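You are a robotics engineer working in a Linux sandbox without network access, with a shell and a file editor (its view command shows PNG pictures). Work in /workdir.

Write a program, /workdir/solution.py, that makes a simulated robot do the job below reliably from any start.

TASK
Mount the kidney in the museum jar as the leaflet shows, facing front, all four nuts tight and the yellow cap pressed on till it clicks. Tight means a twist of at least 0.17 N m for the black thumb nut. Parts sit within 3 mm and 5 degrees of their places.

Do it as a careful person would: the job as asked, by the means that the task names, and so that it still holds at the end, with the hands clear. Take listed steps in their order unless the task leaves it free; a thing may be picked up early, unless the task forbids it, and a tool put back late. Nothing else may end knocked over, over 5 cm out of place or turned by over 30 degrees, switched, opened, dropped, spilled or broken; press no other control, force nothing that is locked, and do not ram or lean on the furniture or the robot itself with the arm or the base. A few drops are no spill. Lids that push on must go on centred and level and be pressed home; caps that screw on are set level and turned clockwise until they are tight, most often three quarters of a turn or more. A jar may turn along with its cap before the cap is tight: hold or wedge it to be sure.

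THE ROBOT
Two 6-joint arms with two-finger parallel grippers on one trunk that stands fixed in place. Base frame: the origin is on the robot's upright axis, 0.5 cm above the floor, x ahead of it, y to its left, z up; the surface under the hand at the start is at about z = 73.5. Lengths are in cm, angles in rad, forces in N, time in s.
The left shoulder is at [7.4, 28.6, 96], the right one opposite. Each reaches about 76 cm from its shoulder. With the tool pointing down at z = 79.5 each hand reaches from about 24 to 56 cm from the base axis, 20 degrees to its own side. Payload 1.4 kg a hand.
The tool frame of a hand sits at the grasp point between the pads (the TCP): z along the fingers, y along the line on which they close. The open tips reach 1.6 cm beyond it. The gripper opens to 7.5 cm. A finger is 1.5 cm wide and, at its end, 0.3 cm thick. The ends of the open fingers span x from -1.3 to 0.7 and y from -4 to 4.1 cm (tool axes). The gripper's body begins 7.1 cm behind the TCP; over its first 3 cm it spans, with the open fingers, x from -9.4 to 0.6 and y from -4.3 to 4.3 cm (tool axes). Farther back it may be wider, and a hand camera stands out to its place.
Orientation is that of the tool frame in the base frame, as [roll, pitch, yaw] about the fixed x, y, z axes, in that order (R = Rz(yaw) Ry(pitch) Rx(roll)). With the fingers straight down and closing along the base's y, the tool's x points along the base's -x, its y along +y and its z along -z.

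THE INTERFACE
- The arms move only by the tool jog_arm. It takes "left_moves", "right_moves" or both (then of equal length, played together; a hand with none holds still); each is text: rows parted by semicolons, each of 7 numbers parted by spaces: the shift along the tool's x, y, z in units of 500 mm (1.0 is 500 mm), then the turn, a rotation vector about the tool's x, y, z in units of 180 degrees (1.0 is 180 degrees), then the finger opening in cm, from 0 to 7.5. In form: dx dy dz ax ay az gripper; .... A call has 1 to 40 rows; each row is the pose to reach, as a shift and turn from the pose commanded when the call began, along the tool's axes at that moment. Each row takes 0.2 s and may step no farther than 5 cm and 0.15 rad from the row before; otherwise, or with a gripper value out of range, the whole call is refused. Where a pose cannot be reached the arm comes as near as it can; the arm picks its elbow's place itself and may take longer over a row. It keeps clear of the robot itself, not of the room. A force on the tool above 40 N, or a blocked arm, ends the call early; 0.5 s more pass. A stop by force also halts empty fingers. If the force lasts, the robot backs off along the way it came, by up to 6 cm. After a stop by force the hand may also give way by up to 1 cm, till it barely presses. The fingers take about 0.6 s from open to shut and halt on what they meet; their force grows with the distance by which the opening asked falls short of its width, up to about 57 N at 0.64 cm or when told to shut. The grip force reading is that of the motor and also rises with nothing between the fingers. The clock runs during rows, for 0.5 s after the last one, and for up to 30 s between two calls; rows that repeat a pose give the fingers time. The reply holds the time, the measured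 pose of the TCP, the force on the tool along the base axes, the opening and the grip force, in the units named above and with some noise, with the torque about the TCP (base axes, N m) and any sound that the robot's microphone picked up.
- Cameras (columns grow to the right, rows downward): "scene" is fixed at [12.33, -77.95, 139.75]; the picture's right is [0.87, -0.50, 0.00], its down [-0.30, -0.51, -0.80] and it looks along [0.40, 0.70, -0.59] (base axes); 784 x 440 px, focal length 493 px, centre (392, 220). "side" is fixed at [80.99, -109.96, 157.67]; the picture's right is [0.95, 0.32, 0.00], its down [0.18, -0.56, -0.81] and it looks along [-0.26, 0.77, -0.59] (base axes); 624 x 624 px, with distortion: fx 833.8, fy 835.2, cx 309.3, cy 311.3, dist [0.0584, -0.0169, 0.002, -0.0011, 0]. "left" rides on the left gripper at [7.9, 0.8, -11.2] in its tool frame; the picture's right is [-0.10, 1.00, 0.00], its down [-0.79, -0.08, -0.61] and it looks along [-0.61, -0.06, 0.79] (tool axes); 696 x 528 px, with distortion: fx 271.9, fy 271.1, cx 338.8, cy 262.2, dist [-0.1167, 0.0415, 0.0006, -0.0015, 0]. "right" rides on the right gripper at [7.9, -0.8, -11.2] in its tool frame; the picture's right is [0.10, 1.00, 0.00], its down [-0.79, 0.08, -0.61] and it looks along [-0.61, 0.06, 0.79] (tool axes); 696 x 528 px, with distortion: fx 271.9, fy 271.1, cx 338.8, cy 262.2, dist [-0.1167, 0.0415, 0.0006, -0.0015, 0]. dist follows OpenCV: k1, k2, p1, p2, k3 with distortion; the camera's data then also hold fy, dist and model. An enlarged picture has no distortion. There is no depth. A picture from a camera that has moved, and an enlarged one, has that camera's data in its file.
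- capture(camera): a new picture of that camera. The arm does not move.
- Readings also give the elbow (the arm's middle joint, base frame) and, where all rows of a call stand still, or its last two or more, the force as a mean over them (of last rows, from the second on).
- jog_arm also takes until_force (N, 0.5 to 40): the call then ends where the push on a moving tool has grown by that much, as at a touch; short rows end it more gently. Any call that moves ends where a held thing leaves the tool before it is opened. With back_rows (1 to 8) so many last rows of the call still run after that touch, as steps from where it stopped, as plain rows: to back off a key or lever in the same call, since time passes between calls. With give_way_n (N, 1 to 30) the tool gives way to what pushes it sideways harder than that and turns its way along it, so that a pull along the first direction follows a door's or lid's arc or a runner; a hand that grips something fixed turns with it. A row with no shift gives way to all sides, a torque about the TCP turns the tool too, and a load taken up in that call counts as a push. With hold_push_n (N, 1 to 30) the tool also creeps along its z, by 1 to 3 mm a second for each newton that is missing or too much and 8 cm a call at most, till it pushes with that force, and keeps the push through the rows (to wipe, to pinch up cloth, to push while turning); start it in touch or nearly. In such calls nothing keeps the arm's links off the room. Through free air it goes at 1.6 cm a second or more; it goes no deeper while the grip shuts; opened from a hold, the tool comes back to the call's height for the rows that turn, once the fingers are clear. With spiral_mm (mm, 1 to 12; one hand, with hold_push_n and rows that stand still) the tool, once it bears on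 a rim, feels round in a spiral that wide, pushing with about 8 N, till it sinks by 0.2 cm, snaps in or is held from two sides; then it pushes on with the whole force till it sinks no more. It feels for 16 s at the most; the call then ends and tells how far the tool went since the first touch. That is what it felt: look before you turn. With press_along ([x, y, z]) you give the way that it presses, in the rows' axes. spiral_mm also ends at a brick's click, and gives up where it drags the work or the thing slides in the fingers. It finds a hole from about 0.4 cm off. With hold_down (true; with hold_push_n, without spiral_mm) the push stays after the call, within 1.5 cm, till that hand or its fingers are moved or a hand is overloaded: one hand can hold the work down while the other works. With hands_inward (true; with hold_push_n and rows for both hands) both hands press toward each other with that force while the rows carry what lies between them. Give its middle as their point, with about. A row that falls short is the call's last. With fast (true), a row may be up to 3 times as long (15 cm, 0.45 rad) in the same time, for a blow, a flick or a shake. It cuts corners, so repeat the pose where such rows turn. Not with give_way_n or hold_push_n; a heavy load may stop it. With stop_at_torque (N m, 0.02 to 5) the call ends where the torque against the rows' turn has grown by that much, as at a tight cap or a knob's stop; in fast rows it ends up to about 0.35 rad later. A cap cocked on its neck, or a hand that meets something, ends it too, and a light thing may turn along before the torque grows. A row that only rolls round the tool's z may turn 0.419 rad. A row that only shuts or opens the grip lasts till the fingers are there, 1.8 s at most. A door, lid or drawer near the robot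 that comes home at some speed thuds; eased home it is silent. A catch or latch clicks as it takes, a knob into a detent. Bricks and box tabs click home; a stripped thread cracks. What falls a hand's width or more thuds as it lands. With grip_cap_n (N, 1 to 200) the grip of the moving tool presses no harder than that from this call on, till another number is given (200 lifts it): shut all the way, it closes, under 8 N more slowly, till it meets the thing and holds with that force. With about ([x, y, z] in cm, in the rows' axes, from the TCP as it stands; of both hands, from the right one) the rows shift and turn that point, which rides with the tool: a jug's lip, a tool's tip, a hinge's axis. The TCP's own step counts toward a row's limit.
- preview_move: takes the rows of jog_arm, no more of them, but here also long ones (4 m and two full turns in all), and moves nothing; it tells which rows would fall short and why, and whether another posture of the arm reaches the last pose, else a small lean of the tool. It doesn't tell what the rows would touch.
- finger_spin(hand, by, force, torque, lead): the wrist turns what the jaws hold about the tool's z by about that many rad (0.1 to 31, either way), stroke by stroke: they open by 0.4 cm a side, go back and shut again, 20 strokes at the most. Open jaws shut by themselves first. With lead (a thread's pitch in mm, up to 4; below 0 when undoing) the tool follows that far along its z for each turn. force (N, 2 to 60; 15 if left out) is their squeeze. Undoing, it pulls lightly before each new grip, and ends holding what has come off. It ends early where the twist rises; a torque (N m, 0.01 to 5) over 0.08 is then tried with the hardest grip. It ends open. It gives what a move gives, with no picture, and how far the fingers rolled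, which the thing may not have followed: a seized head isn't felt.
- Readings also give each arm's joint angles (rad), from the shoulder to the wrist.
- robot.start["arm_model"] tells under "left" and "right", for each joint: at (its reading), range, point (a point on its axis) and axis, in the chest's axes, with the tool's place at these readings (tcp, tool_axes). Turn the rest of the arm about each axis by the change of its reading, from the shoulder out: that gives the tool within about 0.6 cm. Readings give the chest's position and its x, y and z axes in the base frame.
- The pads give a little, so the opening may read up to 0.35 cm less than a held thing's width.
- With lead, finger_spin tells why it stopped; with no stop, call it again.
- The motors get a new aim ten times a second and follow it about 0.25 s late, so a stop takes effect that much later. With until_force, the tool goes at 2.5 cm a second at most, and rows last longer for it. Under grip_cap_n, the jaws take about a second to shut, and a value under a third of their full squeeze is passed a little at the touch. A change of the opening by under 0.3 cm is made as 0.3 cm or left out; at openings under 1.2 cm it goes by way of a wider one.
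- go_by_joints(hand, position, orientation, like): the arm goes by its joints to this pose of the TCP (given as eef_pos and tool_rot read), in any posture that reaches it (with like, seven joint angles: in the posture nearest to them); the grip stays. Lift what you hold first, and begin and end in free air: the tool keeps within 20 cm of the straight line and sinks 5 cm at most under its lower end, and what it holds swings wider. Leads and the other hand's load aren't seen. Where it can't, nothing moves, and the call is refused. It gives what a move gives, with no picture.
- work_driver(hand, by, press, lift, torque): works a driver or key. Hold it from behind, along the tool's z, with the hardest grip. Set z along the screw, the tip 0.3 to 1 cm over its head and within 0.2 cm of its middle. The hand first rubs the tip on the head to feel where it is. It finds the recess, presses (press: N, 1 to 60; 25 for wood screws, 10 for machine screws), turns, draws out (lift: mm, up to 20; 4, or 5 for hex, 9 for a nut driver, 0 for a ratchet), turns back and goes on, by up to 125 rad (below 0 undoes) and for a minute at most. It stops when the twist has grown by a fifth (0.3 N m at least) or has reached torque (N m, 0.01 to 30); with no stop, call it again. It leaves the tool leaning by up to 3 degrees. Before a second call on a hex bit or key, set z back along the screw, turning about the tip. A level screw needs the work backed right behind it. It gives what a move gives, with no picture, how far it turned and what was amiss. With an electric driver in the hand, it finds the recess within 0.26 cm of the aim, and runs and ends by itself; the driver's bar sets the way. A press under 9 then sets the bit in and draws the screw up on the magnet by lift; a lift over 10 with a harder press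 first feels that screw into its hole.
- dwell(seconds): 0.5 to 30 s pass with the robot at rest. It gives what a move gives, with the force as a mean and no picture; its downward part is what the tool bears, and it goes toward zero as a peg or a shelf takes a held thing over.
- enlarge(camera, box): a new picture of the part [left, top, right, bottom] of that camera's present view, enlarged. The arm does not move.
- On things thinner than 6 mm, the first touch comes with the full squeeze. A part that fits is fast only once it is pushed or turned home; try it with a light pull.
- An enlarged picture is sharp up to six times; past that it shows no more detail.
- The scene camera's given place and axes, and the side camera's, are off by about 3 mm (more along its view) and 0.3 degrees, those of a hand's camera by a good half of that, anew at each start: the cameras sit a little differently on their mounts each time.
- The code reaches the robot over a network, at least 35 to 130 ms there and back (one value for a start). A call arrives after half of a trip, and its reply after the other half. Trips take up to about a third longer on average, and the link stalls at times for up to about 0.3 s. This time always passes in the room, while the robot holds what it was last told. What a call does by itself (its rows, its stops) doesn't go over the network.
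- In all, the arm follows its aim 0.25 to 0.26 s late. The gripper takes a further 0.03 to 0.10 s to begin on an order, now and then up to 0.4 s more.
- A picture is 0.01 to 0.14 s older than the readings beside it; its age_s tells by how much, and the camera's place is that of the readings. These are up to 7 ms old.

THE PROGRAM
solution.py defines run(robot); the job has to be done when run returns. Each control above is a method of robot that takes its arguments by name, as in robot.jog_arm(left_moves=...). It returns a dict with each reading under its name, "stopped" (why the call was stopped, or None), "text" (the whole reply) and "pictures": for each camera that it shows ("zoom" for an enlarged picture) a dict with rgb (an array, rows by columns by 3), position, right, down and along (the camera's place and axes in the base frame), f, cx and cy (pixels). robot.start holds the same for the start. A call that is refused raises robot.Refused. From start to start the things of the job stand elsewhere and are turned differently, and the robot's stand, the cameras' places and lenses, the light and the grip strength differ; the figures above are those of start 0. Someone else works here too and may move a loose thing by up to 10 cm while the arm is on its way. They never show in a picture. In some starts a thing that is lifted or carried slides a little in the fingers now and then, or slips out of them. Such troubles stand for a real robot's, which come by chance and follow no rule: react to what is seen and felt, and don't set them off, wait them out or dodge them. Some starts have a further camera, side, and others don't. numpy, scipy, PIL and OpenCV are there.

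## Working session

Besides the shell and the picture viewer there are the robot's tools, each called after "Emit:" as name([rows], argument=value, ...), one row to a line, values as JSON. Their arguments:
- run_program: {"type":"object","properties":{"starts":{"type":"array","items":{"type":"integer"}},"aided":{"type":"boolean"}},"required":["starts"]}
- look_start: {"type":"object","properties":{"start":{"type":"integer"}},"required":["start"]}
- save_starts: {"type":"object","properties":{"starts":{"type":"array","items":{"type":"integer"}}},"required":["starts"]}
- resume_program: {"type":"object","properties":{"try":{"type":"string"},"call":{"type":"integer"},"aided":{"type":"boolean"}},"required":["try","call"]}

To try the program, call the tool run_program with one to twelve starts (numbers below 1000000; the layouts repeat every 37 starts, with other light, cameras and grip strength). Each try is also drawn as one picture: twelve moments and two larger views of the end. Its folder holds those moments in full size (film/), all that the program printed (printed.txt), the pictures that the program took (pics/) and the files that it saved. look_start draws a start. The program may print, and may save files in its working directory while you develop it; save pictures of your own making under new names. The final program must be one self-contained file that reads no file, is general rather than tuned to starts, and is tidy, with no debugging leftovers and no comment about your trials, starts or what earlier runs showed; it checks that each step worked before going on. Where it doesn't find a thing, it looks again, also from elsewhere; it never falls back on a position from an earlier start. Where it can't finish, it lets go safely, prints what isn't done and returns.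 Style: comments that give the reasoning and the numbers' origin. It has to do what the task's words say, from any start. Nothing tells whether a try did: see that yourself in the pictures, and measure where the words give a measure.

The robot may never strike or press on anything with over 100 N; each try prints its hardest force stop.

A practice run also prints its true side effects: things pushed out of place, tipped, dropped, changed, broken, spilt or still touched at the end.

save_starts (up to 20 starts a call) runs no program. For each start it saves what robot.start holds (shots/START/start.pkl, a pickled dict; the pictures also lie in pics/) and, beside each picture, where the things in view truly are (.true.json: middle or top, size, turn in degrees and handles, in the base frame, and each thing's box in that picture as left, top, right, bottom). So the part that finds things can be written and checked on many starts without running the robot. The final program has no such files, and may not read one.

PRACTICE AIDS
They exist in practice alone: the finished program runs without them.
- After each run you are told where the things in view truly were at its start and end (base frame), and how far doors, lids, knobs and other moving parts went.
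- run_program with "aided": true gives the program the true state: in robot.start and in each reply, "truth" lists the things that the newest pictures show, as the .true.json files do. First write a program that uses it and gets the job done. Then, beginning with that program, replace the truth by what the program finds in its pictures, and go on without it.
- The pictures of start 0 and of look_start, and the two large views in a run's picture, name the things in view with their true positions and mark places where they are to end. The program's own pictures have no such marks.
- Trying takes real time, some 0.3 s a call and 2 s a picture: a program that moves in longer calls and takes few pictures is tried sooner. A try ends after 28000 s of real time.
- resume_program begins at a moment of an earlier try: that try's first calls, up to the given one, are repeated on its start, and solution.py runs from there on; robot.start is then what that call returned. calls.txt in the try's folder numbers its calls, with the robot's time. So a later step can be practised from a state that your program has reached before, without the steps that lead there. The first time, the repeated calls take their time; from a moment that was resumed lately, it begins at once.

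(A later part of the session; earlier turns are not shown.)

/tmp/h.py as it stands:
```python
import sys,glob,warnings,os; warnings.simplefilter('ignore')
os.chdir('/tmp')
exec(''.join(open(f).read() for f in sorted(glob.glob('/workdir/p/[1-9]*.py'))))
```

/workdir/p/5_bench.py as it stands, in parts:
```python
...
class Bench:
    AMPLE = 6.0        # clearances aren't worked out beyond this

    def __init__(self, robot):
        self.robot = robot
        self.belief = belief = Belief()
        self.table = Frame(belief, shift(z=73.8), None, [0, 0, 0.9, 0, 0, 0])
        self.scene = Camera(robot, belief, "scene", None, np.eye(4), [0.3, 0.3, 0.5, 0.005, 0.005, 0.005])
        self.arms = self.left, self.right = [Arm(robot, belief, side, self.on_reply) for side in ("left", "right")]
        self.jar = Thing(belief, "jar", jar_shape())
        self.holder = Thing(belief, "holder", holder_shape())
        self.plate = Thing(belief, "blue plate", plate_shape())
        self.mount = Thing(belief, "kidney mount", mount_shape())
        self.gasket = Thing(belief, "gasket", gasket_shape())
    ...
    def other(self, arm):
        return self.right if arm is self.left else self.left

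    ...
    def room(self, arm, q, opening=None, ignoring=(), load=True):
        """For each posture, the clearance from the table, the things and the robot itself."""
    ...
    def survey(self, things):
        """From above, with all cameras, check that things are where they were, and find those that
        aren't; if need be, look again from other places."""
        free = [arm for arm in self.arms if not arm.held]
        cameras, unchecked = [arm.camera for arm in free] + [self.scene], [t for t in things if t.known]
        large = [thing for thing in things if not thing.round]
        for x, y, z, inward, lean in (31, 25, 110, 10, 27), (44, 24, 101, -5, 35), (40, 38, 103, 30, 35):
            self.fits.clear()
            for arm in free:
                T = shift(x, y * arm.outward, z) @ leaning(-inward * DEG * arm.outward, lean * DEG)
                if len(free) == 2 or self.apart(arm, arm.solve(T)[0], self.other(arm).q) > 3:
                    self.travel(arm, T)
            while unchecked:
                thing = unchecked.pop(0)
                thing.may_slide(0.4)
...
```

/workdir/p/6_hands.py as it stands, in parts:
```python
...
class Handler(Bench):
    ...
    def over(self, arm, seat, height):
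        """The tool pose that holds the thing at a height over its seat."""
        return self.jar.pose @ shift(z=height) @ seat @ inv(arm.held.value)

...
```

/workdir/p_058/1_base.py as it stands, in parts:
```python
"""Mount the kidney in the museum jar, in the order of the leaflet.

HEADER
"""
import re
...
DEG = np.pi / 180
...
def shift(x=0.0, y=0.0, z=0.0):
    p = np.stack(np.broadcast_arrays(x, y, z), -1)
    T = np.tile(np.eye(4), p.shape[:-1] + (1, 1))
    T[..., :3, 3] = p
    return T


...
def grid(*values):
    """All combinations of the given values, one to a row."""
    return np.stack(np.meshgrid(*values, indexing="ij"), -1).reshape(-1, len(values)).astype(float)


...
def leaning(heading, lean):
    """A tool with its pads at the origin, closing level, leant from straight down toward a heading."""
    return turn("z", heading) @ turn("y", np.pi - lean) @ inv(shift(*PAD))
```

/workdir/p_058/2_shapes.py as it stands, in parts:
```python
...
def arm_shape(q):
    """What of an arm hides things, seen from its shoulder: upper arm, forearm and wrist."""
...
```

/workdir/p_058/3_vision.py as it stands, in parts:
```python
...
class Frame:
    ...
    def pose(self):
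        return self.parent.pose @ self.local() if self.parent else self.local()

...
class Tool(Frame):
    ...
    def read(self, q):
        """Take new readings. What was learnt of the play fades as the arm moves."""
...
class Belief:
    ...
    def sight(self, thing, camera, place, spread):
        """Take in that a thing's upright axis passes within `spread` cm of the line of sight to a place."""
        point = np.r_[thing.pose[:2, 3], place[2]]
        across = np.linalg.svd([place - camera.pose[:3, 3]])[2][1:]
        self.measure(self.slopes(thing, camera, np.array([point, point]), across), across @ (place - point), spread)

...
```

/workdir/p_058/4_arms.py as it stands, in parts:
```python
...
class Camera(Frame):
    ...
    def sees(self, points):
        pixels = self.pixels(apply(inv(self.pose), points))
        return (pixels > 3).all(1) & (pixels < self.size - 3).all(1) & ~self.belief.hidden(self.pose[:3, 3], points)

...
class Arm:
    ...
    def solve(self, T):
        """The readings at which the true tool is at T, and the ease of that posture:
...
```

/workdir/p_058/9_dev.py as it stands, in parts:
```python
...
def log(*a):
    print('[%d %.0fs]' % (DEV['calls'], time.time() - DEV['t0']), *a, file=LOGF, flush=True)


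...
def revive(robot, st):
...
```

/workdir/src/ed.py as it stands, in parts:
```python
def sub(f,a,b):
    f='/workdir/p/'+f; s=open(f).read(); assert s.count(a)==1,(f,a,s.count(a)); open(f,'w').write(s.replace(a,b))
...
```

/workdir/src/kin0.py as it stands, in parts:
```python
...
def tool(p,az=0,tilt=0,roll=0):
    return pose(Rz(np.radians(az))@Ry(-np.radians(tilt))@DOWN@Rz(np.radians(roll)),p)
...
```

```bash
cd /workdir && ./L 058.97 'STEP 1' guess 110 | sed -n 1,18p;  ./L 047.90 'STEP 1' guess 110 | sed -n 1,14p; ./L 059.97 'STEP 1' guess 110 | sed -n 1,14p; ./L 058.103 . guess 150 | grep -B5 -A12 TROUBLE | cut -c1-130
```

```text
[2 4s] ===== STEP 1 finding the parts clock 0 MB 105
[12 18s] o001 0.5s l:0.97 r:0.97 s:0.98 gasket (41.65 16.95 1.40 | -0.0 0.0 -87.3) d3.22
[15 26s] o002 2.7s l:0.89/0.95/0.71 r:0.81/0.95/0.69 holder (66.70 11.53 -0.00 | 0.0 -0.0 -78.7) d1.56; blue p
[19 38s] o003 1.9s l:0.82 r:0.79 s:0.82 jar (54.16 -10.63 0.00 | -0.0 -0.0 -96.5) d1.90
[23 62s] o004 1.7s l:0.90 r:0.66 s:0.84 lid (70.74 -9.46 0.00 | -0.0 -0.0 -5.2) d2.29
[26 76s] o005 5.3s r:0.00 s:-0.04 cap (88.80 -14.91 0.00 | 0.0 0.0 -180.0) d0.00
[29 83s] o006 4.6s r:0.00 s:0.03 cap (88.67 -14.92 0.00 | 0.0 0.0 -180.0) d0.00
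[32 93s] o007 6.9s r:0.00 s:-0.08 cap (91.33 -19.67 0.00 | 0.0 0.0 -180.0) d0.00
[36 109s] o008 12.1s l:0.02 r:0.07 s:-0.03 cap (85.56 -43.89 0.00 | 0.0 0.0 -180.0) d0.00
[40 121s] o009 8.9s l:0.03 r:-0.02 s:0.00 cap (86.01 -43.08 0.00 | 0.0 0.0 -180.0) d0.00
[44 129s] o010 0.5s l:0.88 r:0.89 s:0.95 nut (54.35 -24.90 0.00 | -0.0 0.0 -180.0) d0.61
[48 138s] o011 1.3s l:0.88 r:0.85 s:0.91 nut (40.13 -36.66 0.00 | 0.0 0.0 -180.0) d0.63
[52 150s] o012 1.6s l:0.88 r:0.86 s:0.94 nut (39.76 -18.43 0.00 | -0.0 0.0 -180.0) d0.37
[55 162s] o013 0.9s l:0.85 s:0.92 nut (33.49 -24.30 0.00 | 0.0 0.0 -180.0) d0.83
[65 183s] o014 5.6s l:0.00 r:0.01 s:0.04 cap (87.96 -15.98 0.00 | 0.0 0.0 -180.0) d0.00
[69 193s] o015 5.9s l:-0.00 r:-0.00 s:0.02 cap (88.00 -15.90 0.00 | 0.0 0.0 -180.0) d0.00
[73 201s] o016 4.3s l:-0.01 r:0.02 s:-0.16 cap (87.67 -14.67 0.00 | 0.0 0.0 -180.0) d0.00
[77 212s] o017 7.1s l:-0.03 r:-0.00 s:-0.02 cap (85.46 -43.66 0.00 | 0.0 0.0 -180.0) d0.00
[2 3s] ===== STEP 1 finding the parts clock 0 MB 105
[12 16s] o001 2.5s l:0.97 r:0.93 s:0.98 gasket (43.16 11.84 1.40 | -0.0 -0.0 -93.2) d1.37
[16 30s] o002 3.7s l:0.88/0.97/0.75 r:0.84/0.91/0.68 s:0.87/0.95/0.82 holder (62.59 15.37 0.00 | 0.0 0.0 -75.5
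[20 41s] o003 1.5s l:0.82 r:0.73 s:0.72 jar (50.30 -8.58 0.00 | -0.0 0.0 -92.9) d1.04
[24 59s] o004 1.2s l:0.85 r:0.94 s:0.70 lid (56.05 -33.78 0.00 | 0.0 -0.0 -89.2) d0.74
[26 67s] o005 0.7s l:0.98 cap (31.10 -26.70 0.00 | 0.0 -0.0 180.0) d1.72
[29 76s] o006 1.5s l:0.90 r:0.83 nut (39.02 -19.08 0.00 | -0.0 0.0 -180.0) d0.70
[33 88s] o007 1.2s l:0.87 r:0.86 s:0.96 nut (46.24 -29.21 0.00 | 0.0 0.0 -180.0) d0.95
[36 97s] o008 0.7s l:0.86 r:0.82 nut (38.05 -30.24 -0.00 | 0.0 0.0 180.0) d0.84
[40 117s] o009 8.5s l:-0.01 r:-0.06 s:0.05 nut (46.95 2.12 0.00 | 0.0 0.0 -180.0) d0.00
[44 129s] o010 9.4s l:0.00 r:-0.05 s:0.06 nut (46.97 2.11 0.00 | 0.0 0.0 -180.0) d0.00
[48 143s] o011 9.0s l:0.35 r:0.23 s:-0.09 nut (83.89 -23.73 0.00 | -0.0 -0.0 180.0) d1.27
[50 146s] o012 1.7s l:0.03 nut (25.33 -11.67 0.00 | 0.0 0.0 -180.0) d0.00
[52 148s] o013 0.4s l:0.01 nut (25.33 -4.33 0.00 | 0.0 0.0 -180.0) d0.00
[2 2s] ===== STEP 1 finding the parts clock 0 MB 104
[12 12s] o001 0.5s l:0.97 r:0.97 s:0.97 gasket (41.61 16.91 1.40 | -0.0 0.0 -87.3) d2.97
[15 17s] o002 0.6s l:0.89/0.95/0.71 r:0.81/0.95/0.74 holder (66.67 11.50 -0.00 | 0.0 -0.0 -78.7) d1.53; blue p
[19 23s] o003 0.5s l:0.82 r:0.79 s:0.83 jar (54.12 -10.64 0.00 | -0.0 -0.0 -96.5) d2.00
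[23 31s] o004 0.3s l:0.91 r:0.67 s:0.83 lid (70.71 -9.46 0.00 | -0.0 -0.0 -5.2) d2.24
[26 35s] o005 1.0s r:-0.00 s:-0.05 cap (88.80 -14.91 0.00 | 0.0 0.0 -180.0) d0.00
[29 38s] o006 1.0s r:0.01 s:0.02 cap (88.67 -14.92 0.00 | 0.0 0.0 -180.0) d0.00
[32 42s] o007 1.0s r:0.00 s:-0.07 cap (91.33 -19.67 0.00 | 0.0 0.0 -180.0) d0.00
[36 47s] o008 2.3s l:0.03 r:0.08 s:-0.03 cap (85.56 -43.89 0.00 | 0.0 0.0 -180.0) d0.00
[40 52s] o009 2.4s l:0.03 r:-0.02 s:-0.00 cap (86.01 -43.08 0.00 | 0.0 0.0 -180.0) d0.00
[44 58s] o010 0.2s l:0.88 r:0.88 s:0.94 nut (54.30 -24.91 -0.00 | -0.0 0.0 -180.0) d0.58
[48 63s] o011 0.3s l:0.87 r:0.85 s:0.91 nut (40.09 -36.68 0.00 | 0.0 0.0 -180.0) d0.63
[52 68s] o012 0.2s l:0.88 r:0.87 s:0.93 nut (39.71 -18.46 0.00 | -0.0 0.0 180.0) d0.34
[55 72s] o013 0.2s l:0.85 s:0.92 nut (33.44 -24.34 -0.00 | 0.0 0.0 -180.0) d0.61
[493 746s] inspect [-0.02 0.06 0.01 -0.03 0.03 -0.11] doubt 0.016
[493 746s] ===== STEP 8 nut 1 on and tight clock 559.0 MB 219
[493 748s] grip left 2.9366602567394438 (-0.37 -0.51 1.78 | -180.0 36.0 -126.0)
[500 756s] o054 0.5s l:0.01 nut (30.64 -7.46 0.00 | 0.0 0.0 180.0) d0.00
[503 760s] o055 1.5s l:0.02 s:-0.00 nut (30.64 -7.46 0.00 | 0.0 0.0 180.0) d0.00
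[503 760s] TROUBLE I don't see the nut where it should be
[510 768s] o056 0.5s l:0.91 r:0.84 s:0.91 holder (56.53 16.40 0.00 | 0.0 -0.0 -125.7) d0.03
[514 773s] o057 1.6s l:0.76/0.87/0.82 r:0.74/0.86/0.81 s:0.78/0.95/0.83 jar (50.09 -4.05 0.00 | -0.0 -0.0 -95.2) d0.00; gasket (-0
[517 776s] o058 0.2s l:0.95 s:0.96 cap (31.26 -25.84 0.00 | 0.0 0.0 180.0) d0.02
[521 779s] o059 0.3s l:0.86 r:0.84 s:0.91 nut (36.73 -19.85 0.00 | 0.0 0.0 180.0) d0.01
[525 782s] o060 0.3s l:0.87 r:0.88 s:0.92 nut (31.55 -19.50 -0.00 | 0.0 0.0 -180.0) d0.02
[529 784s] o061 0.3s l:0.89 r:0.88 s:0.92 nut (36.86 -12.79 0.00 | -0.0 0.0 -180.0) d0.01
[533 790s] o062 3.1s l:0.01 r:0.00 s:0.01 nut (30.63 -7.47 0.00 | 0.0 0.0 180.0) d0.00
[541 799s] o063 0.2s l:0.90 r:0.90 s:0.92 nut (36.15 -3.80 0.00 | 0.0 0.0 180.0) d0.67
[541 801s] grip left 2.961342930849355 (-0.00 -0.63 1.78 | -180.0 36.0 -90.0)
[547 807s] o064 0.2s l:0.87 nut (36.27 -3.73 0.00 | 0.0 0.0 -180.0) d0.14
[551 810s] o065 0.1s l:0.83 nut (36.30 -3.70 0.00 | 0.0 -0.0 -180.0) d0.04
[553 812s] shut 2.24
```

```bash
cd /workdir && grep -n "^MAP_X" p/3_vision.py; cat > /tmp/a.py <<'E'
exec(open('/tmp/h.py').read())
b=revive(None,'/workdir/runs/058_start97/cp_02.pkl')
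X=np.arange(20,76,3); Y=np.arange(54,-61,-2); P=grid(X,Y,[b.table.pose[2,3]+1.0])
for t in b.nuts+[b.cap,b.lid]: t.placed=False
tot=np.zeros(len(P),int)
for k,(x, y, z, inward, lean) in enumerate([(31, 25, 110, 10, 27), (44, 24, 101, -5, 35), (40, 38, 103, 30, 35),(27,33,108,-25,20)]):
    for arm in b.arms:
        T = shift(x, y * arm.outward, z) @ leaning(-inward * DEG * arm.outward, lean * DEG)
        q,e=arm.solve(T); arm.tool.readings=q; arm.shoulder.shape=arm_shape(q); print(e, b.room(arm,q,ignoring=[b.other(arm)]))
    s=sum(a.camera.sees(P)&a.camera.sees(P+[1.5,1.5,0])&a.camera.sees(P+[-1.5,1.5,0])&a.camera.sees(P+[-1.5,-1.5,0]) for a in b.arms)
    tot+=(s>0)*(1<<k)
for x,r in zip(X,tot.reshape(len(X),-1)): print(x,''.join('%x'%v if v else '.' for v in r))
print(Y[[0,-1]])
E
python /tmp/a.py
```

```text
380:MAP_X, MAP_Y = np.arange(15, 98, MAP_STEP), np.arange(-70, 66, MAP_STEP)     # a little more than the arms reach
1.3956485387021567 5.999999999999999
0.9097022366139318 5.999999999999999
7.148634741922805 5.999999999999999
6.581584256587682 5.999999999999999
4.2947761040140175 5.999999999999999
3.7410033498557005 5.999999999999999
0.3643263564690358 5.999999999999999
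-0.09326964147174044 5.999999999999999
20 88..................................................888888
23 8888888.........................................8888888888
26 88888888888.........1111144444441...........88888888888888
29 ccccccccccccccc455555555555555555555544c888888888888888888
32 ccccccccccccddddddd5555555555555555dddddcccccccccccccccccc
35 ccccccccddddddddd.ddddd55555555dddddddddddddcccccccccccccc
38 cccccddddddddd9.........ddd5dddddddddddddddddddccccccccccc
41 cddddddddddddd..........ddddddddddddddddddddddddddddcccccc
44 dddddddddddddd.........4ddddddddddddddddddddddddddddddddcc
47 dddddddddddddd.........4ddddd.........dddddddddddddddddddd
50 fffffffffffffffffffffffffff...........fffffffffffffffffffd
53 fffffffffffffffffffffffffff...........ffffffffffffffffffff
56 ffffffffffffffffffffffffffff..........fffffffffffffffffff7
59 ffffffffffffffffffffffffffff..........ffffffffffffffffffff
62 ffffffffffffffffffff.fffffff......44ffffffffffffffffffffff
65 ffffffffffffffffff....b...bfffff744fffffffffffffffffffffff
68 ffffffffffff77ffff........bfffffff6ffffffff77fffffffffffff
71 fffffffffff777fff.........fbffffffffffffff777fffffffffffff
74 ffffffffff77777ff4........ffffffffffffffff7777ffffffffffff
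[ 54 -60]
```

```bash
cd /workdir && sed -i 's/(27,33,108,-25,20)/(33,34,102,20,15)/' /tmp/a.py && python /tmp/a.py | sed -n 7,15p
```

```text
2.233253927645731 5.999999999999999
1.6471320547727752 5.999999999999999
20 ...................88888888888888888......................
23 ................888888888888888888888888..................
26 ...........88888888899999ccccccc98888888888...............
29 444444ccccccccccdddddddddddddddddddddccc888888............
32 4cccccccccccddddddddddddddddddddddddddddccccccccc444444444
35 ccccccccddddddddd.ddddddddddddddddddddddddddccccccccc44444
38 cccccddddddddd9.........dddddddddddddddddddddddcccccccccc4
```

```bash
cd /workdir && cat > /tmp/a.py <<'E'
exec(open('/tmp/h.py').read())
b=revive(None,'/workdir/runs/058_start97/cp_02.pkl')
P=grid([23,26,29],np.arange(30,-52,-2),[b.table.pose[2,3]+1.0]); R=[]
for x, y, z, inward, lean in grid((28,31,34),(25,32,39),(98,103,108),(-20,-5,10,25),(12,18,24)):
    E=[]
    for arm in b.arms:
        T = shift(x, y * arm.outward, z) @ leaning(-inward * DEG * arm.outward, lean * DEG)
        q,e=arm.solve(T); arm.tool.readings=q; arm.shoulder.shape=arm_shape(q); E.append(e)
    if min(E)>1.4:
        s=sum(a.camera.sees(P+[-1.5,1.5,0])&a.camera.sees(P+[-1.5,-1.5,0]) for a in b.arms)
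        R.append(((s>0).mean(),(s>1).mean(),min(E),x,y,z,inward,lean))
print(np.array(sorted(R)[::-1][:8]))
E
python /tmp/a.py
```

```text
[[  1.     0.77   2.79  28.    25.    98.    25.    12.  ]
 [  1.     0.7    3.67  28.    25.    98.    25.    18.  ]
 [  1.     0.7    2.09  28.    32.   103.    25.    24.  ]
 [  1.     0.66   1.75  28.    25.   103.    25.    18.  ]
 [  1.     0.54   2.66  28.    25.   103.    25.    24.  ]
 [  1.     0.19   2.75  28.    25.    98.    -5.    12.  ]
 [  0.99   0.59   4.54  28.    25.    98.    25.    24.  ]
 [  0.99   0.54   1.95  31.    25.   103.    25.    18.  ]]
```

```bash
cd /workdir && cat > /tmp/e.py <<'E'
import sys; sys.path.insert(0,'src')
from ed import *
sub('5_bench.py','''        for x, y, z, inward, lean in (31, 25, 110, 10, 27), (44, 24, 101, -5, 35), (40, 38, 103, 30, 35):''','''        for x, y, z, inward, lean in self.LOOKOUTS:''')
sub('5_bench.py','''    AMPLE = 6.0        # clearances aren't worked out beyond this
''','''    AMPLE = 6.0        # clearances aren't worked out beyond this
    # Between them, these poses of the hands show all of the table that they reach:
    # x, y to the hand's own side, z, and the degrees by which it turns inward and leans.
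    LOOKOUTS = (31, 25, 110, 10, 27), (44, 24, 101, -5, 35), (40, 38, 103, 30, 35), (28, 25, 98, 25, 18)
''')
sub('1_base.py','''"""Mount the kidney in the museum jar, in the order of the leaflet.

HEADER
"""''','''"""Mount the kidney in the museum jar, in the order of the leaflet: blue plate, kidney mount,
gasket, lid, four thumb nuts, cap.

The arms are soft, and their readings are off by far more than the millimetre that grooves and
studs allow, so all is done by sight. One Gaussian belief holds the poses of the things, the
mountings of the cameras and the errors of the joints. Each picture refines it: the things' known
outlines are laid on its edges. Reach and wrists leave few grips that will do, so grips, viewpoints
and paths are chosen on that belief with the arms' own kinematics.

Each step is checked by sight or by feel. After a mishap the hands draw back, everything is
found anew, and the step starts over. Lengths are in cm, angles in rad and forces in N.
"""''')
E
python /tmp/e.py; cat > fin <<'E'
#!/bin/bash
cat p/[1-8]*.py | grep -v '^ *log(' > ${1:-solution.py}
E
chmod +x fin; ./fin /tmp/f.py; wc /tmp/f.py; python -m pyflakes /tmp/f.py 2>&1 | head; for f in p/[1-8]*.py; do grep -vn '^ *log(' $f | awk -v f=${f:2:1} '{l=$0; sub(/^[0-9]*:/,"",l); if (length(l)>120) print f":"length(l)":"$0}'; done | wc -l;  awk 'length>130' /tmp/f.py | wc -l
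```

```text
  2283  14753 119973 /tmp/f.py
python3.13: No module named pyflakes
20
3
```

```bash
cd /workdir && ./mk && rm -rf p_060 && cp -r p p_060
```

```text
(no output)
```

Emit:
run_program(starts=[107,108,109,110,111,112,113,114,115,116,117,118])

```text
start 107: the program ran to its end; ended at 1572 s after 1044 calls; force stops 0; side effects: none; picture: runs/060_start107/film.png
truly, at the start (base frame, cm): blue backing plate middle [61.5, 0.9, 81.4], turned -116.0 degrees; kidney mount middle [55.1, 4.0, 81.3], turned -116.0 degrees; red fibre gasket middle [40.4, 13.0, 76.6], turned -103.0 degrees; clear jar lid middle [49.8, -50.0, 76.4], turned 48.0 degrees; black thumb nut middle [31.3, -30.0, 75.7], turned 47.0 degrees; black thumb nut middle [29.7, -35.7, 75.7], turned -35.0 degrees; black thumb nut middle [39.4, -31.7, 75.7], turned -7.0 degrees; black thumb nut middle [52.2, -33.5, 75.7], turned -2.0 degrees; yellow filler cap middle [37.7, -46.9, 75.8], turned 109.0 degrees; museum jar middle [49.8, -16.8, 83.3], turned -100.0 degrees; gasket rest middle [40.4, 13.0, 75.7], turned -103.0 degrees
truly, at the end (base frame, cm): blue backing plate middle [50.9, -16.9, 82.8], turned -88.0 degrees; kidney mount middle [48.4, -16.8, 82.8], turned -88.0 degrees; red fibre gasket middle [49.0, -16.9, 89.2], turned -88.0 degrees; clear jar lid middle [49.1, -16.8, 90.8], turned 92.0 degrees; black thumb nut middle [44.9, -10.2, 90.9], turned 9.0 degrees; black thumb nut middle [52.7, -10.0, 90.9], turned 174.0 degrees; black thumb nut middle [53.2, -23.5, 90.9], turned -156.0 degrees; black thumb nut middle [45.4, -23.8, 90.9], turned -59.0 degrees; yellow filler cap middle [49.1, -16.8, 91.7], turned 117.0 degrees; museum jar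 middle [49.0, -16.9, 83.3], turned -88.0 degrees; gasket rest middle [40.4, 13.0, 75.7], turned -103.0 degrees
Mishap: I don't see the nut where it should be
The kidney is mounted and the jar is closed.

start 108: the program ran to its end; ended at 1018 s after 885 calls; force stops 0; side effects: none; picture: runs/060_start108/film.png
truly, at the start (base frame, cm): blue backing plate middle [63.0, 29.6, 80.3], turned -122.0 degrees; kidney mount middle [57.0, 33.3, 80.2], turned -122.0 degrees; red fibre gasket middle [40.7, 30.8, 75.5], turned -109.0 degrees; clear jar lid middle [59.4, -26.8, 75.3], turned 88.0 degrees; black thumb nut middle [35.1, -2.8, 74.6], turned -8.0 degrees; black thumb nut middle [48.6, -16.4, 74.6], turned -4.0 degrees; black thumb nut middle [49.1, -9.8, 74.6], turned 5.0 degrees; black thumb nut middle [40.8, -10.7, 74.6], turned -33.0 degrees; yellow filler cap middle [30.1, -28.9, 74.7], turned 42.0 degrees; gasket rest middle [40.7, 30.8, 74.6], turned -109.0 degrees; museum jar middle [52.4, 6.2, 82.2], turned -94.0 degrees; molar tooth middle [54.1, -53.3, 77.2], turned -94.0 degrees; plate holder middle [59.9, 31.5, 75.6], turned -122.0 degrees; canine tooth middle [60.7, -53.8, 77.7], turned -94.0 degrees; tooth holder middle [56.8, -62.2, 75.7], turned -94.0 degrees; molar tooth middle [60.3, -59.6, 77.2], turned -94.0 degrees
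truly, at the end (base frame, cm): blue backing plate middle [54.3, 6.1, 81.7], turned -94.0 degrees; kidney mount middle [51.8, 6.3, 81.7], turned -94.0 degrees; red fibre gasket middle [32.1, 25.6, 74.6], turned -113.0 degrees; clear jar lid middle [59.4, -26.8, 75.3], turned 88.0 degrees; black thumb nut middle [35.1, -2.8, 74.6], turned -8.0 degrees; black thumb nut middle [48.6, -16.4, 74.6], turned -4.0 degrees; black thumb nut middle [49.1, -9.8, 74.6], turned 5.0 degrees; black thumb nut middle [40.8, -10.7, 74.6], turned -33.0 degrees; yellow filler cap middle [30.1, -28.9, 74.7], turned 42.0 degrees; gasket rest middle [40.7, 30.8, 74.6], turned -109.0 degrees; molar tooth middle [54.1, -53.3, 77.2], turned -94.0 degrees; incisor tooth middle [53.7, -59.1, 77.5], turned -94.0 degrees; canine tooth middle [60.7, -53.8, 77.7], turned -94.0 degrees; premolar tooth middle [53.3, -64.9, 77.3], turned -94.0 degrees; plate holder middle [60.1, 31.8, 75.6], turned -123.0 degrees; molar tooth middle [60.3, -59.6, 77.2], turned -94.0 degrees
Mishap: there is no clear way for the left arm
Mishap: the right arm stopped in row 9 (right hand): the held thing left the tool; the commanded pose is now the measured one
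Mishap: I can't find the gasket
Mishap: I can't find the gasket
Mishap: I can't find the gasket
Mishap: I can't find the gasket
Not done: the gasket on the jar; the lid on the gasket; nut 1 on and tight; nut 2 on and tight; nut 3 on and tight; nut 4 on and tight; the cap pressed on; clearing the hands

start 109: the program ran to its end; ended at 898 s after 853 calls; force stops 0; side effects: none; picture: runs/060_start109/film.png
truly, at the start (base frame, cm): blue backing plate middle [70.0, 36.7, 80.4], turned -64.0 degrees; kidney mount middle [63.7, 33.6, 80.4], turned -64.0 degrees; red fibre gasket middle [47.0, 37.7, 75.6], turned -66.0 degrees; clear jar lid middle [64.1, -17.4, 75.4], turned 84.0 degrees; black thumb nut middle [37.7, -3.4, 74.7], turned 20.0 degrees; black thumb nut middle [43.2, -2.0, 74.7], turned -28.0 degrees; black thumb nut middle [42.8, 6.5, 74.7], turned 13.0 degrees; black thumb nut middle [46.7, -13.6, 74.7], turned -24.0 degrees; yellow filler cap middle [44.9, -27.2, 74.8], turned -36.0 degrees; gasket rest middle [47.0, 37.7, 74.7], turned -66.0 degrees; museum jar middle [57.3, 10.4, 82.3], turned -87.0 degrees; plate holder middle [66.8, 35.1, 75.7], turned -64.0 degrees
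truly, at the end (base frame, cm): blue backing plate middle [59.3, 10.4, 81.8], turned -87.0 degrees; kidney mount middle [56.7, 10.3, 81.8], turned -87.0 degrees; red fibre gasket middle [45.5, 37.9, 75.6], turned -71.0 degrees; clear jar lid middle [64.1, -17.4, 75.4], turned 84.0 degrees; black thumb nut middle [37.7, -3.4, 74.7], turned 20.0 degrees; black thumb nut middle [43.2, -2.0, 74.7], turned -28.0 degrees; black thumb nut middle [42.8, 6.5, 74.7], turned 13.0 degrees; black thumb nut middle [46.7, -13.6, 74.7], turned -24.0 degrees; yellow filler cap middle [44.9, -27.2, 74.8], turned -36.0 degrees; gasket rest middle [47.0, 37.7, 74.7], turned -66.0 degrees; molar tooth middle [66.1, -48.6, 77.3], turned -87.0 degrees
Mishap: the left arm stopped in row 6 (left hand): the held thing left the tool; the commanded pose is now the measured one
Mishap: the left arm stopped in row 4 (left hand): the held thing left the tool; the commanded pose is now the measured one
Mishap: I can't find the gasket
Mishap: I can't find the gasket
Mishap: I can't find the gasket
Mishap: I can't find the gasket
Not done: the gasket on the jar; the lid on the gasket; nut 1 on and tight; nut 2 on and tight; nut 3 on and tight; nut 4 on and tight; the cap pressed on; clearing the hands

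start 110: the program ran to its end; ended at 1938 s after 1232 calls; force stops 0; side effects: none; picture: runs/060_start110/film.png
truly, at the start (base frame, cm): blue backing plate middle [70.4, 21.0, 80.0], turned -112.0 degrees; kidney mount middle [63.8, 23.6, 80.0], turned -112.0 degrees; red fibre gasket middle [43.6, 31.1, 75.2], turned -127.0 degrees; clear jar lid middle [54.6, -20.6, 75.0], turned 76.0 degrees; black thumb nut middle [40.4, 0.3, 74.3], turned 7.0 degrees; black thumb nut middle [43.5, -25.7, 74.3], turned -130.0 degrees; black thumb nut middle [38.2, -7.0, 74.3], turned -42.0 degrees; black thumb nut middle [44.0, -15.1, 74.3], turned -101.0 degrees; yellow filler cap middle [37.4, -33.6, 74.4], turned 112.0 degrees; gasket rest middle [43.6, 31.1, 74.3], turned -127.0 degrees; museum jar middle [53.6, 3.4, 82.0], turned -95.0 degrees
truly, at the end (base frame, cm): blue backing plate middle [55.2, 3.0, 81.4], turned -101.0 degrees; kidney mount middle [52.7, 3.6, 81.4], turned -101.0 degrees; red fibre gasket middle [53.2, 3.4, 87.8], turned 80.0 degrees; clear jar lid middle [53.2, 3.3, 89.4], turned 79.0 degrees; black thumb nut middle [55.8, -4.0, 89.5], turned -49.0 degrees; black thumb nut middle [50.7, 10.8, 89.5], turned -136.0 degrees; black thumb nut middle [48.1, -2.5, 89.5], turned -132.0 degrees; black thumb nut middle [58.3, 9.3, 89.5], turned -101.0 degrees; yellow filler cap middle [53.2, 3.3, 90.3], turned 144.0 degrees; gasket rest middle [43.6, 31.1, 74.3], turned -127.0 degrees; molar tooth middle [54.1, -56.2, 76.9], turned -95.0 degrees; incisor tooth middle [53.6, -61.9, 77.2], turned -95.0 degrees; canine tooth middle [60.7, -56.7, 77.5], turned -95.0 degrees; premolar tooth middle [53.1, -67.7, 77.0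], turned -95.0 degrees
Mishap: I don't see the nut where it should be
Mishap: the right arm fell short
Mishap: the right arm fell short
The kidney is mounted and the jar is closed.

start 111: the program ran to its end; ended at 1647 s after 1086 calls; force stops 0; side effects: none; picture: runs/060_start111/film.png
truly, at the start (base frame, cm): blue backing plate middle [73.2, 9.0, 81.0], turned -118.0 degrees; kidney mount middle [67.0, 12.3, 81.0], turned -118.0 degrees; red fibre gasket middle [43.6, 21.0, 76.2], turned -111.0 degrees; clear jar lid middle [54.9, -39.5, 76.0], turned 77.0 degrees; black thumb nut middle [39.3, -16.7, 75.3], turned 158.0 degrees; black thumb nut middle [35.1, -21.5, 75.3], turned 26.0 degrees; black thumb nut middle [45.5, -19.0, 75.3], turned -27.0 degrees; black thumb nut middle [44.5, -24.4, 75.3], turned 146.0 degrees; yellow filler cap middle [35.7, -38.6, 75.4], turned -18.0 degrees; museum jar middle [50.3, -6.7, 83.0], turned -96.0 degrees; gasket rest middle [43.6, 21.0, 75.3], turned -111.0 degrees
truly, at the end (base frame, cm): blue backing plate middle [52.1, -7.0, 82.4], turned -96.0 degrees; kidney mount middle [49.7, -6.7, 82.4], turned -96.0 degrees; red fibre gasket middle [50.3, -6.8, 88.8], turned -96.0 degrees; clear jar lid middle [50.3, -6.8, 90.4], turned 84.0 degrees; black thumb nut middle [53.5, -13.8, 90.5], turned 151.0 degrees; black thumb nut middle [45.7, -13.1, 90.5], turned -73.0 degrees; black thumb nut middle [47.0, 0.4, 90.5], turned -60.0 degrees; black thumb nut middle [54.8, -0.3, 90.5], turned 61.0 degrees; yellow filler cap middle [50.3, -6.8, 91.3], turned -42.0 degrees; gasket rest middle [43.6, 21.0, 75.3], turned -111.0 degrees; molar tooth middle [49.9, -66.3, 77.9],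 turned -96.0 degrees; incisor tooth middle [49.3, -72.0, 78.2], turned -96.0 degrees
The kidney is mounted and the jar is closed.

start 112: the program ran to its end; ended at 1635 s after 1007 calls; force stops 0; side effects: none; picture: runs/060_start112/film.png
truly, at the start (base frame, cm): blue backing plate middle [58.5, 28.8, 81.3], turned -66.0 degrees; kidney mount middle [52.1, 26.0, 81.3], turned -66.0 degrees; red fibre gasket middle [36.2, 30.1, 76.5], turned -87.0 degrees; clear jar lid middle [63.2, -20.8, 76.3], turned 169.0 degrees; black thumb nut middle [33.0, -6.3, 75.6], turned 149.0 degrees; black thumb nut middle [38.2, -15.0, 75.6], turned -8.0 degrees; black thumb nut middle [45.7, -16.9, 75.6], turned -2.0 degrees; black thumb nut middle [41.8, -20.7, 75.6], turned -1.0 degrees; yellow filler cap middle [49.2, -24.8, 75.7], turned 16.0 degrees; gasket rest middle [36.2, 30.1, 75.6], turned -87.0 degrees; museum jar middle [51.8, 2.5, 83.3], turned -79.0 degrees; plate holder middle [55.2, 27.4, 76.6], turned -66.0 degrees
truly, at the end (base frame, cm): blue backing plate middle [53.7, 2.8, 82.7], turned -79.0 degrees; kidney mount middle [51.2, 2.3, 82.7], turned -79.0 degrees; red fibre gasket middle [51.6, 2.5, 89.1], turned -79.0 degrees; clear jar lid middle [51.9, 2.4, 90.7], turned -79.0 degrees; black thumb nut middle [46.7, 8.4, 90.8], turned 33.0 degrees; black thumb nut middle [54.3, 9.8, 90.8], turned 23.0 degrees; black thumb nut middle [56.8, -3.5, 90.8], turned -32.0 degrees; black thumb nut middle [49.2, -5.0, 90.8], turned -45.0 degrees; yellow filler cap middle [51.9, 2.4, 91.6], turned 33.0 degrees; gasket rest middle [36.2, 30.1, 75.6], turned -87.0 degrees; plate holder middle [55.2, 27.4, 76.6], turned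 -66.0 degrees
The kidney is mounted and the jar is closed.

start 113: the program ran to its end; ended at 1468 s after 977 calls; force stops 0; side effects: none; picture: runs/060_start113/film.png
truly, at the start (base frame, cm): blue backing plate middle [59.3, 19.2, 81.0], turned -83.0 degrees; kidney mount middle [52.3, 18.4, 81.0], turned -83.0 degrees; red fibre gasket middle [35.3, 13.9, 76.2], turned -92.0 degrees; clear jar lid middle [57.9, -35.3, 76.0], turned -54.0 degrees; black thumb nut middle [37.2, -9.7, 75.3], turned 30.0 degrees; black thumb nut middle [30.4, -29.3, 75.3], turned -110.0 degrees; black thumb nut middle [46.0, -22.1, 75.3], turned -13.0 degrees; black thumb nut middle [38.4, -17.8, 75.3], turned -28.0 degrees; yellow filler cap middle [37.8, -33.0, 75.4], turned -36.0 degrees; gasket rest middle [35.3, 13.9, 75.3], turned -92.0 degrees; museum jar middle [49.3, -5.4, 83.0], turned -90.0 degrees; plate holder middle [55.8, 18.8, 76.3], turned -83.0 degrees
truly, at the end (base frame, cm): blue backing plate middle [51.3, -5.5, 82.4], turned -90.0 degrees; kidney mount middle [48.7, -5.4, 82.4], turned -90.0 degrees; red fibre gasket middle [49.4, -5.5, 88.8], turned -90.0 degrees; clear jar lid middle [49.3, -5.5, 90.4], turned -90.0 degrees; black thumb nut middle [45.4, 1.3, 90.5], turned 53.0 degrees; black thumb nut middle [53.2, 1.4, 90.5], turned 175.0 degrees; black thumb nut middle [45.5, -12.3, 90.5], turned -20.0 degrees; black thumb nut middle [53.3, -12.2, 90.5], turned -58.0 degrees; yellow filler cap middle [49.3, -5.5, 91.3], turned -29.0 degrees; gasket rest middle [35.3, 13.9, 75.3], turned -92.0 degrees; molar tooth middle [55.4, -64.7, 77.9], turned -90.0 degrees; plate holder middle [55.7, 18.8, 76.3], turned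 -84.0 degrees
The kidney is mounted and the jar is closed.

start 114: the program ran to its end; ended at 1741 s after 1148 calls; force stops 0; side effects: none; picture: runs/060_start114/film.png
truly, at the start (base frame, cm): blue backing plate middle [68.9, 21.7, 79.6], turned -94.0 degrees; kidney mount middle [61.8, 22.2, 79.5], turned -94.0 degrees; red fibre gasket middle [35.8, 31.5, 74.8], turned -119.0 degrees; clear jar lid middle [59.5, -14.2, 74.6], turned -155.0 degrees; black thumb nut middle [39.4, -12.5, 73.9], turned 24.0 degrees; black thumb nut middle [35.1, -22.7, 73.9], turned 9.0 degrees; black thumb nut middle [35.5, -2.5, 73.9], turned -37.0 degrees; black thumb nut middle [31.9, -8.2, 73.9], turned -21.0 degrees; yellow filler cap middle [37.3, -33.1, 74.0], turned -45.0 degrees; gasket rest middle [35.8, 31.5, 73.9], turned -119.0 degrees; museum jar middle [49.9, 5.3, 81.5], turned -82.0 degrees
truly, at the end (base frame, cm): blue backing plate middle [51.7, 5.5, 81.0], turned -83.0 degrees; kidney mount middle [49.2, 5.3, 81.0], turned -84.0 degrees; red fibre gasket middle [49.8, 5.2, 87.4], turned 96.0 degrees; clear jar lid middle [49.8, 5.2, 89.0], turned -84.0 degrees; black thumb nut middle [52.9, 12.4, 89.1], turned 34.0 degrees; black thumb nut middle [46.6, -1.9, 89.1], turned -33.0 degrees; black thumb nut middle [45.1, 11.6, 89.1], turned 6.0 degrees; black thumb nut middle [54.4, -1.1, 89.1], turned -96.0 degrees; yellow filler cap middle [49.8, 5.2, 89.9], turned -58.0 degrees; gasket rest middle [35.8, 31.5, 73.9], turned -119.0 degrees
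Mishap: I don't see the nut where it should be
The kidney is mounted and the jar is closed.

start 115: the program ran to its end; ended at 1580 s after 1099 calls; force stops 0; side effects: none; picture: runs/060_start115/film.png
truly, at the start (base frame, cm): blue backing plate middle [64.5, 33.5, 79.8], turned -89.0 degrees; kidney mount middle [57.4, 33.4, 79.8], turned -89.0 degrees; red fibre gasket middle [39.6, 35.5, 75.0], turned -43.0 degrees; clear jar lid middle [60.5, -10.9, 74.8], turned -92.0 degrees; black thumb nut middle [39.5, -3.1, 74.1], turned 3.0 degrees; black thumb nut middle [35.7, -12.3, 74.1], turned 26.0 degrees; black thumb nut middle [48.3, -7.5, 74.1], turned 14.0 degrees; black thumb nut middle [41.2, -9.3, 74.1], turned 32.0 degrees; yellow filler cap middle [40.1, -17.1, 74.2], turned 80.0 degrees; gasket rest middle [39.6, 35.5, 74.1], turned -43.0 degrees; museum jar middle [51.3, 9.1, 81.8], turned -75.0 degrees; plate holder middle [60.9, 33.5, 75.1], turned -89.0 degrees
truly, at the end (base frame, cm): blue backing plate middle [53.1, 9.6, 81.2], turned -75.0 degrees; kidney mount middle [50.6, 8.9, 81.2], turned -75.0 degrees; red fibre gasket middle [51.2, 9.0, 87.6], turned -75.0 degrees; clear jar lid middle [51.3, 9.2, 89.2], turned -75.0 degrees; black thumb nut middle [53.2, 16.6, 89.3], turned 48.0 degrees; black thumb nut middle [56.7, 3.5, 89.3], turned 38.0 degrees; black thumb nut middle [45.7, 14.6, 89.3], turned -45.0 degrees; black thumb nut middle [49.2, 1.5, 89.3], turned -58.0 degrees; yellow filler cap middle [51.3, 9.2, 90.1], turned 90.0 degrees; gasket rest middle [39.6, 35.5, 74.1], turned -43.0 degrees; plate holder middle [60.7, 33.6, 75.1], turned -87.0 degrees
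The kidney is mounted and the jar is closed.

start 116: the program ran to its end; ended at 1861 s after 1235 calls; force stops 0; side effects: none; picture: runs/060_start116/film.png
truly, at the start (base frame, cm): blue backing plate middle [52.6, 28.0, 79.6], turned -52.0 degrees; kidney mount middle [47.0, 23.7, 79.6], turned -52.0 degrees; red fibre gasket middle [34.2, 19.4, 74.8], turned -72.0 degrees; clear jar lid middle [78.5, -15.4, 74.6], turned -133.0 degrees; black thumb nut middle [48.7, -4.5, 73.9], turned 68.0 degrees; black thumb nut middle [52.4, -25.2, 73.9], turned 125.0 degrees; black thumb nut middle [65.1, -8.8, 73.9], turned -33.0 degrees; black thumb nut middle [50.7, -19.2, 73.9], turned 12.0 degrees; yellow filler cap middle [57.9, -23.8, 74.0], turned -110.0 degrees; gasket rest middle [34.2, 19.4, 73.9], turned -72.0 degrees; plate holder middle [49.7, 25.8, 74.9], turned -52.0 degrees; museum jar middle [57.1, 3.3, 81.6], turned -60.0 degrees
truly, at the end (base frame, cm): blue backing plate middle [58.7, 4.3, 81.0], turned -60.0 degrees; kidney mount middle [56.5, 2.9, 81.0], turned -60.0 degrees; red fibre gasket middle [57.1, 3.2, 87.4], turned -60.0 degrees; clear jar lid middle [57.1, 3.2, 89.0], turned -60.0 degrees; black thumb nut middle [63.8, -0.7, 89.1], turned 43.0 degrees; black thumb nut middle [57.0, -4.6, 89.1], turned 75.0 degrees; black thumb nut middle [50.2, 7.2, 89.1], turned -71.0 degrees; black thumb nut middle [57.0, 11.1, 89.1], turned 10.0 degrees; yellow filler cap middle [57.1, 3.2, 90.0], turned -73.0 degrees; gasket rest middle [34.2, 19.4, 73.9], turned -72.0 degrees; plate holder middle [49.7, 25.8, 74.9], turned -52.0 degrees
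The kidney is mounted and the jar is closed.

start 117: the program ran to its end; ended at 1855 s after 1208 calls; force stops 0; side effects: none; picture: runs/060_start117/film.png
truly, at the start (base frame, cm): blue backing plate middle [70.9, 27.8, 80.2], turned -88.0 degrees; kidney mount middle [63.8, 27.6, 80.2], turned -88.0 degrees; red fibre gasket middle [48.0, 32.0, 75.4], turned -72.0 degrees; clear jar lid middle [59.3, -14.0, 75.2], turned -98.0 degrees; black thumb nut middle [38.3, -8.7, 74.5], turned 0.0 degrees; black thumb nut middle [41.7, -15.2, 74.5], turned -18.0 degrees; black thumb nut middle [40.2, 2.7, 74.5], turned -66.0 degrees; black thumb nut middle [45.4, -4.8, 74.5], turned 8.0 degrees; yellow filler cap middle [40.2, -22.4, 74.6], turned 103.0 degrees; gasket rest middle [48.0, 32.0, 74.5], turned -72.0 degrees; molar tooth middle [61.8, -50.3, 77.1], turned -90.0 degrees; incisor tooth middle [61.8, -56.1, 77.4], turned -90.0 degrees; premolar tooth middle [61.9, -61.9, 77.3], turned -90.0 degrees
truly, at the end (base frame, cm): blue backing plate middle [57.8, 9.1, 81.6], turned -90.0 degrees; kidney mount middle [55.3, 9.1, 81.6], turned -90.0 degrees; red fibre gasket middle [55.9, 9.0, 88.0], turned -90.0 degrees; clear jar lid middle [55.9, 8.9, 89.6], turned -90.0 degrees; black thumb nut middle [52.0, 2.2, 89.7], turned -78.0 degrees; black thumb nut middle [59.8, 15.7, 89.7], turned 10.0 degrees; black thumb nut middle [52.0, 15.8, 89.7], turned -33.0 degrees; black thumb nut middle [59.8, 2.1, 89.7], turned -88.0 degrees; yellow filler cap middle [55.9, 8.9, 90.6], turned -179.0 degrees; gasket rest middle [48.0, 32.0, 74.5], turned -72.0 degrees; molar tooth middle [61.8, -50.3, 77.1], turned -90.0 degrees;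 incisor tooth middle [61.8, -56.1, 77.4], turned -90.0 degrees
The kidney is mounted and the jar is closed.

start 118: the program ran to its end; ended at 1695 s after 1056 calls; force stops 0; side effects: none; picture: runs/060_start118/film.png
truly, at the start (base frame, cm): blue backing plate middle [66.4, 21.6, 79.7], turned -81.0 degrees; kidney mount middle [59.4, 20.4, 79.7], turned -81.0 degrees; red fibre gasket middle [39.4, 30.3, 74.9], turned -111.0 degrees; clear jar lid middle [55.4, -32.8, 74.7], turned 145.0 degrees; black thumb nut middle [35.3, -14.8, 74.0], turned 17.0 degrees; black thumb nut middle [31.0, -8.3, 74.0], turned 56.0 degrees; black thumb nut middle [42.0, -13.4, 74.0], turned 124.0 degrees; black thumb nut middle [30.3, -16.2, 74.0], turned -31.0 degrees; yellow filler cap middle [41.9, -23.2, 74.1], turned -16.0 degrees; gasket rest middle [39.4, 30.3, 74.0], turned -111.0 degrees; museum jar middle [49.7, 1.4, 81.7], turned -92.0 degrees; molar tooth middle [53.1, -58.1, 76.6], turned -92.0 degrees; incisor tooth middle [52.9, -63.9, 76.9], turned -92.0 degrees; premolar tooth middle [52.7, -69.7, 76.8], turned -92.0 degrees; canine tooth middle [59.7, -58.4, 77.2], turned -92.0 degrees; plate holder middle [62.8, 21.0, 75.0], turned -81.0 degrees
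truly, at the end (base frame, cm): blue backing plate middle [51.7, 1.2, 81.1], turned -92.0 degrees; kidney mount middle [49.1, 1.4, 81.1], turned -92.0 degrees; red fibre gasket middle [49.8, 1.4, 87.5], turned -92.0 degrees; clear jar lid middle [49.8, 1.3, 89.1], turned -92.0 degrees; black thumb nut middle [45.6, -5.3, 89.2], turned -5.0 degrees; black thumb nut middle [53.8, 8.0, 89.2], turned 107.0 degrees; black thumb nut middle [46.0, 8.3, 89.2], turned 42.0 degrees; black thumb nut middle [53.4, -5.6, 89.2], turned -130.0 degrees; yellow filler cap middle [49.8, 1.3, 90.1], turned -12.0 degrees; gasket rest middle [39.4, 30.3, 74.0], turned -111.0 degrees; molar tooth middle [53.1, -58.1, 76.6], turned -92.0 degrees; incisor tooth middle [52.9, -63.9, 76.9], turned -92.0 degrees; canine tooth middle [59.7, -58.4, 77.2], turned -92.0 degrees
The kidney is mounted and the jar is closed.
```

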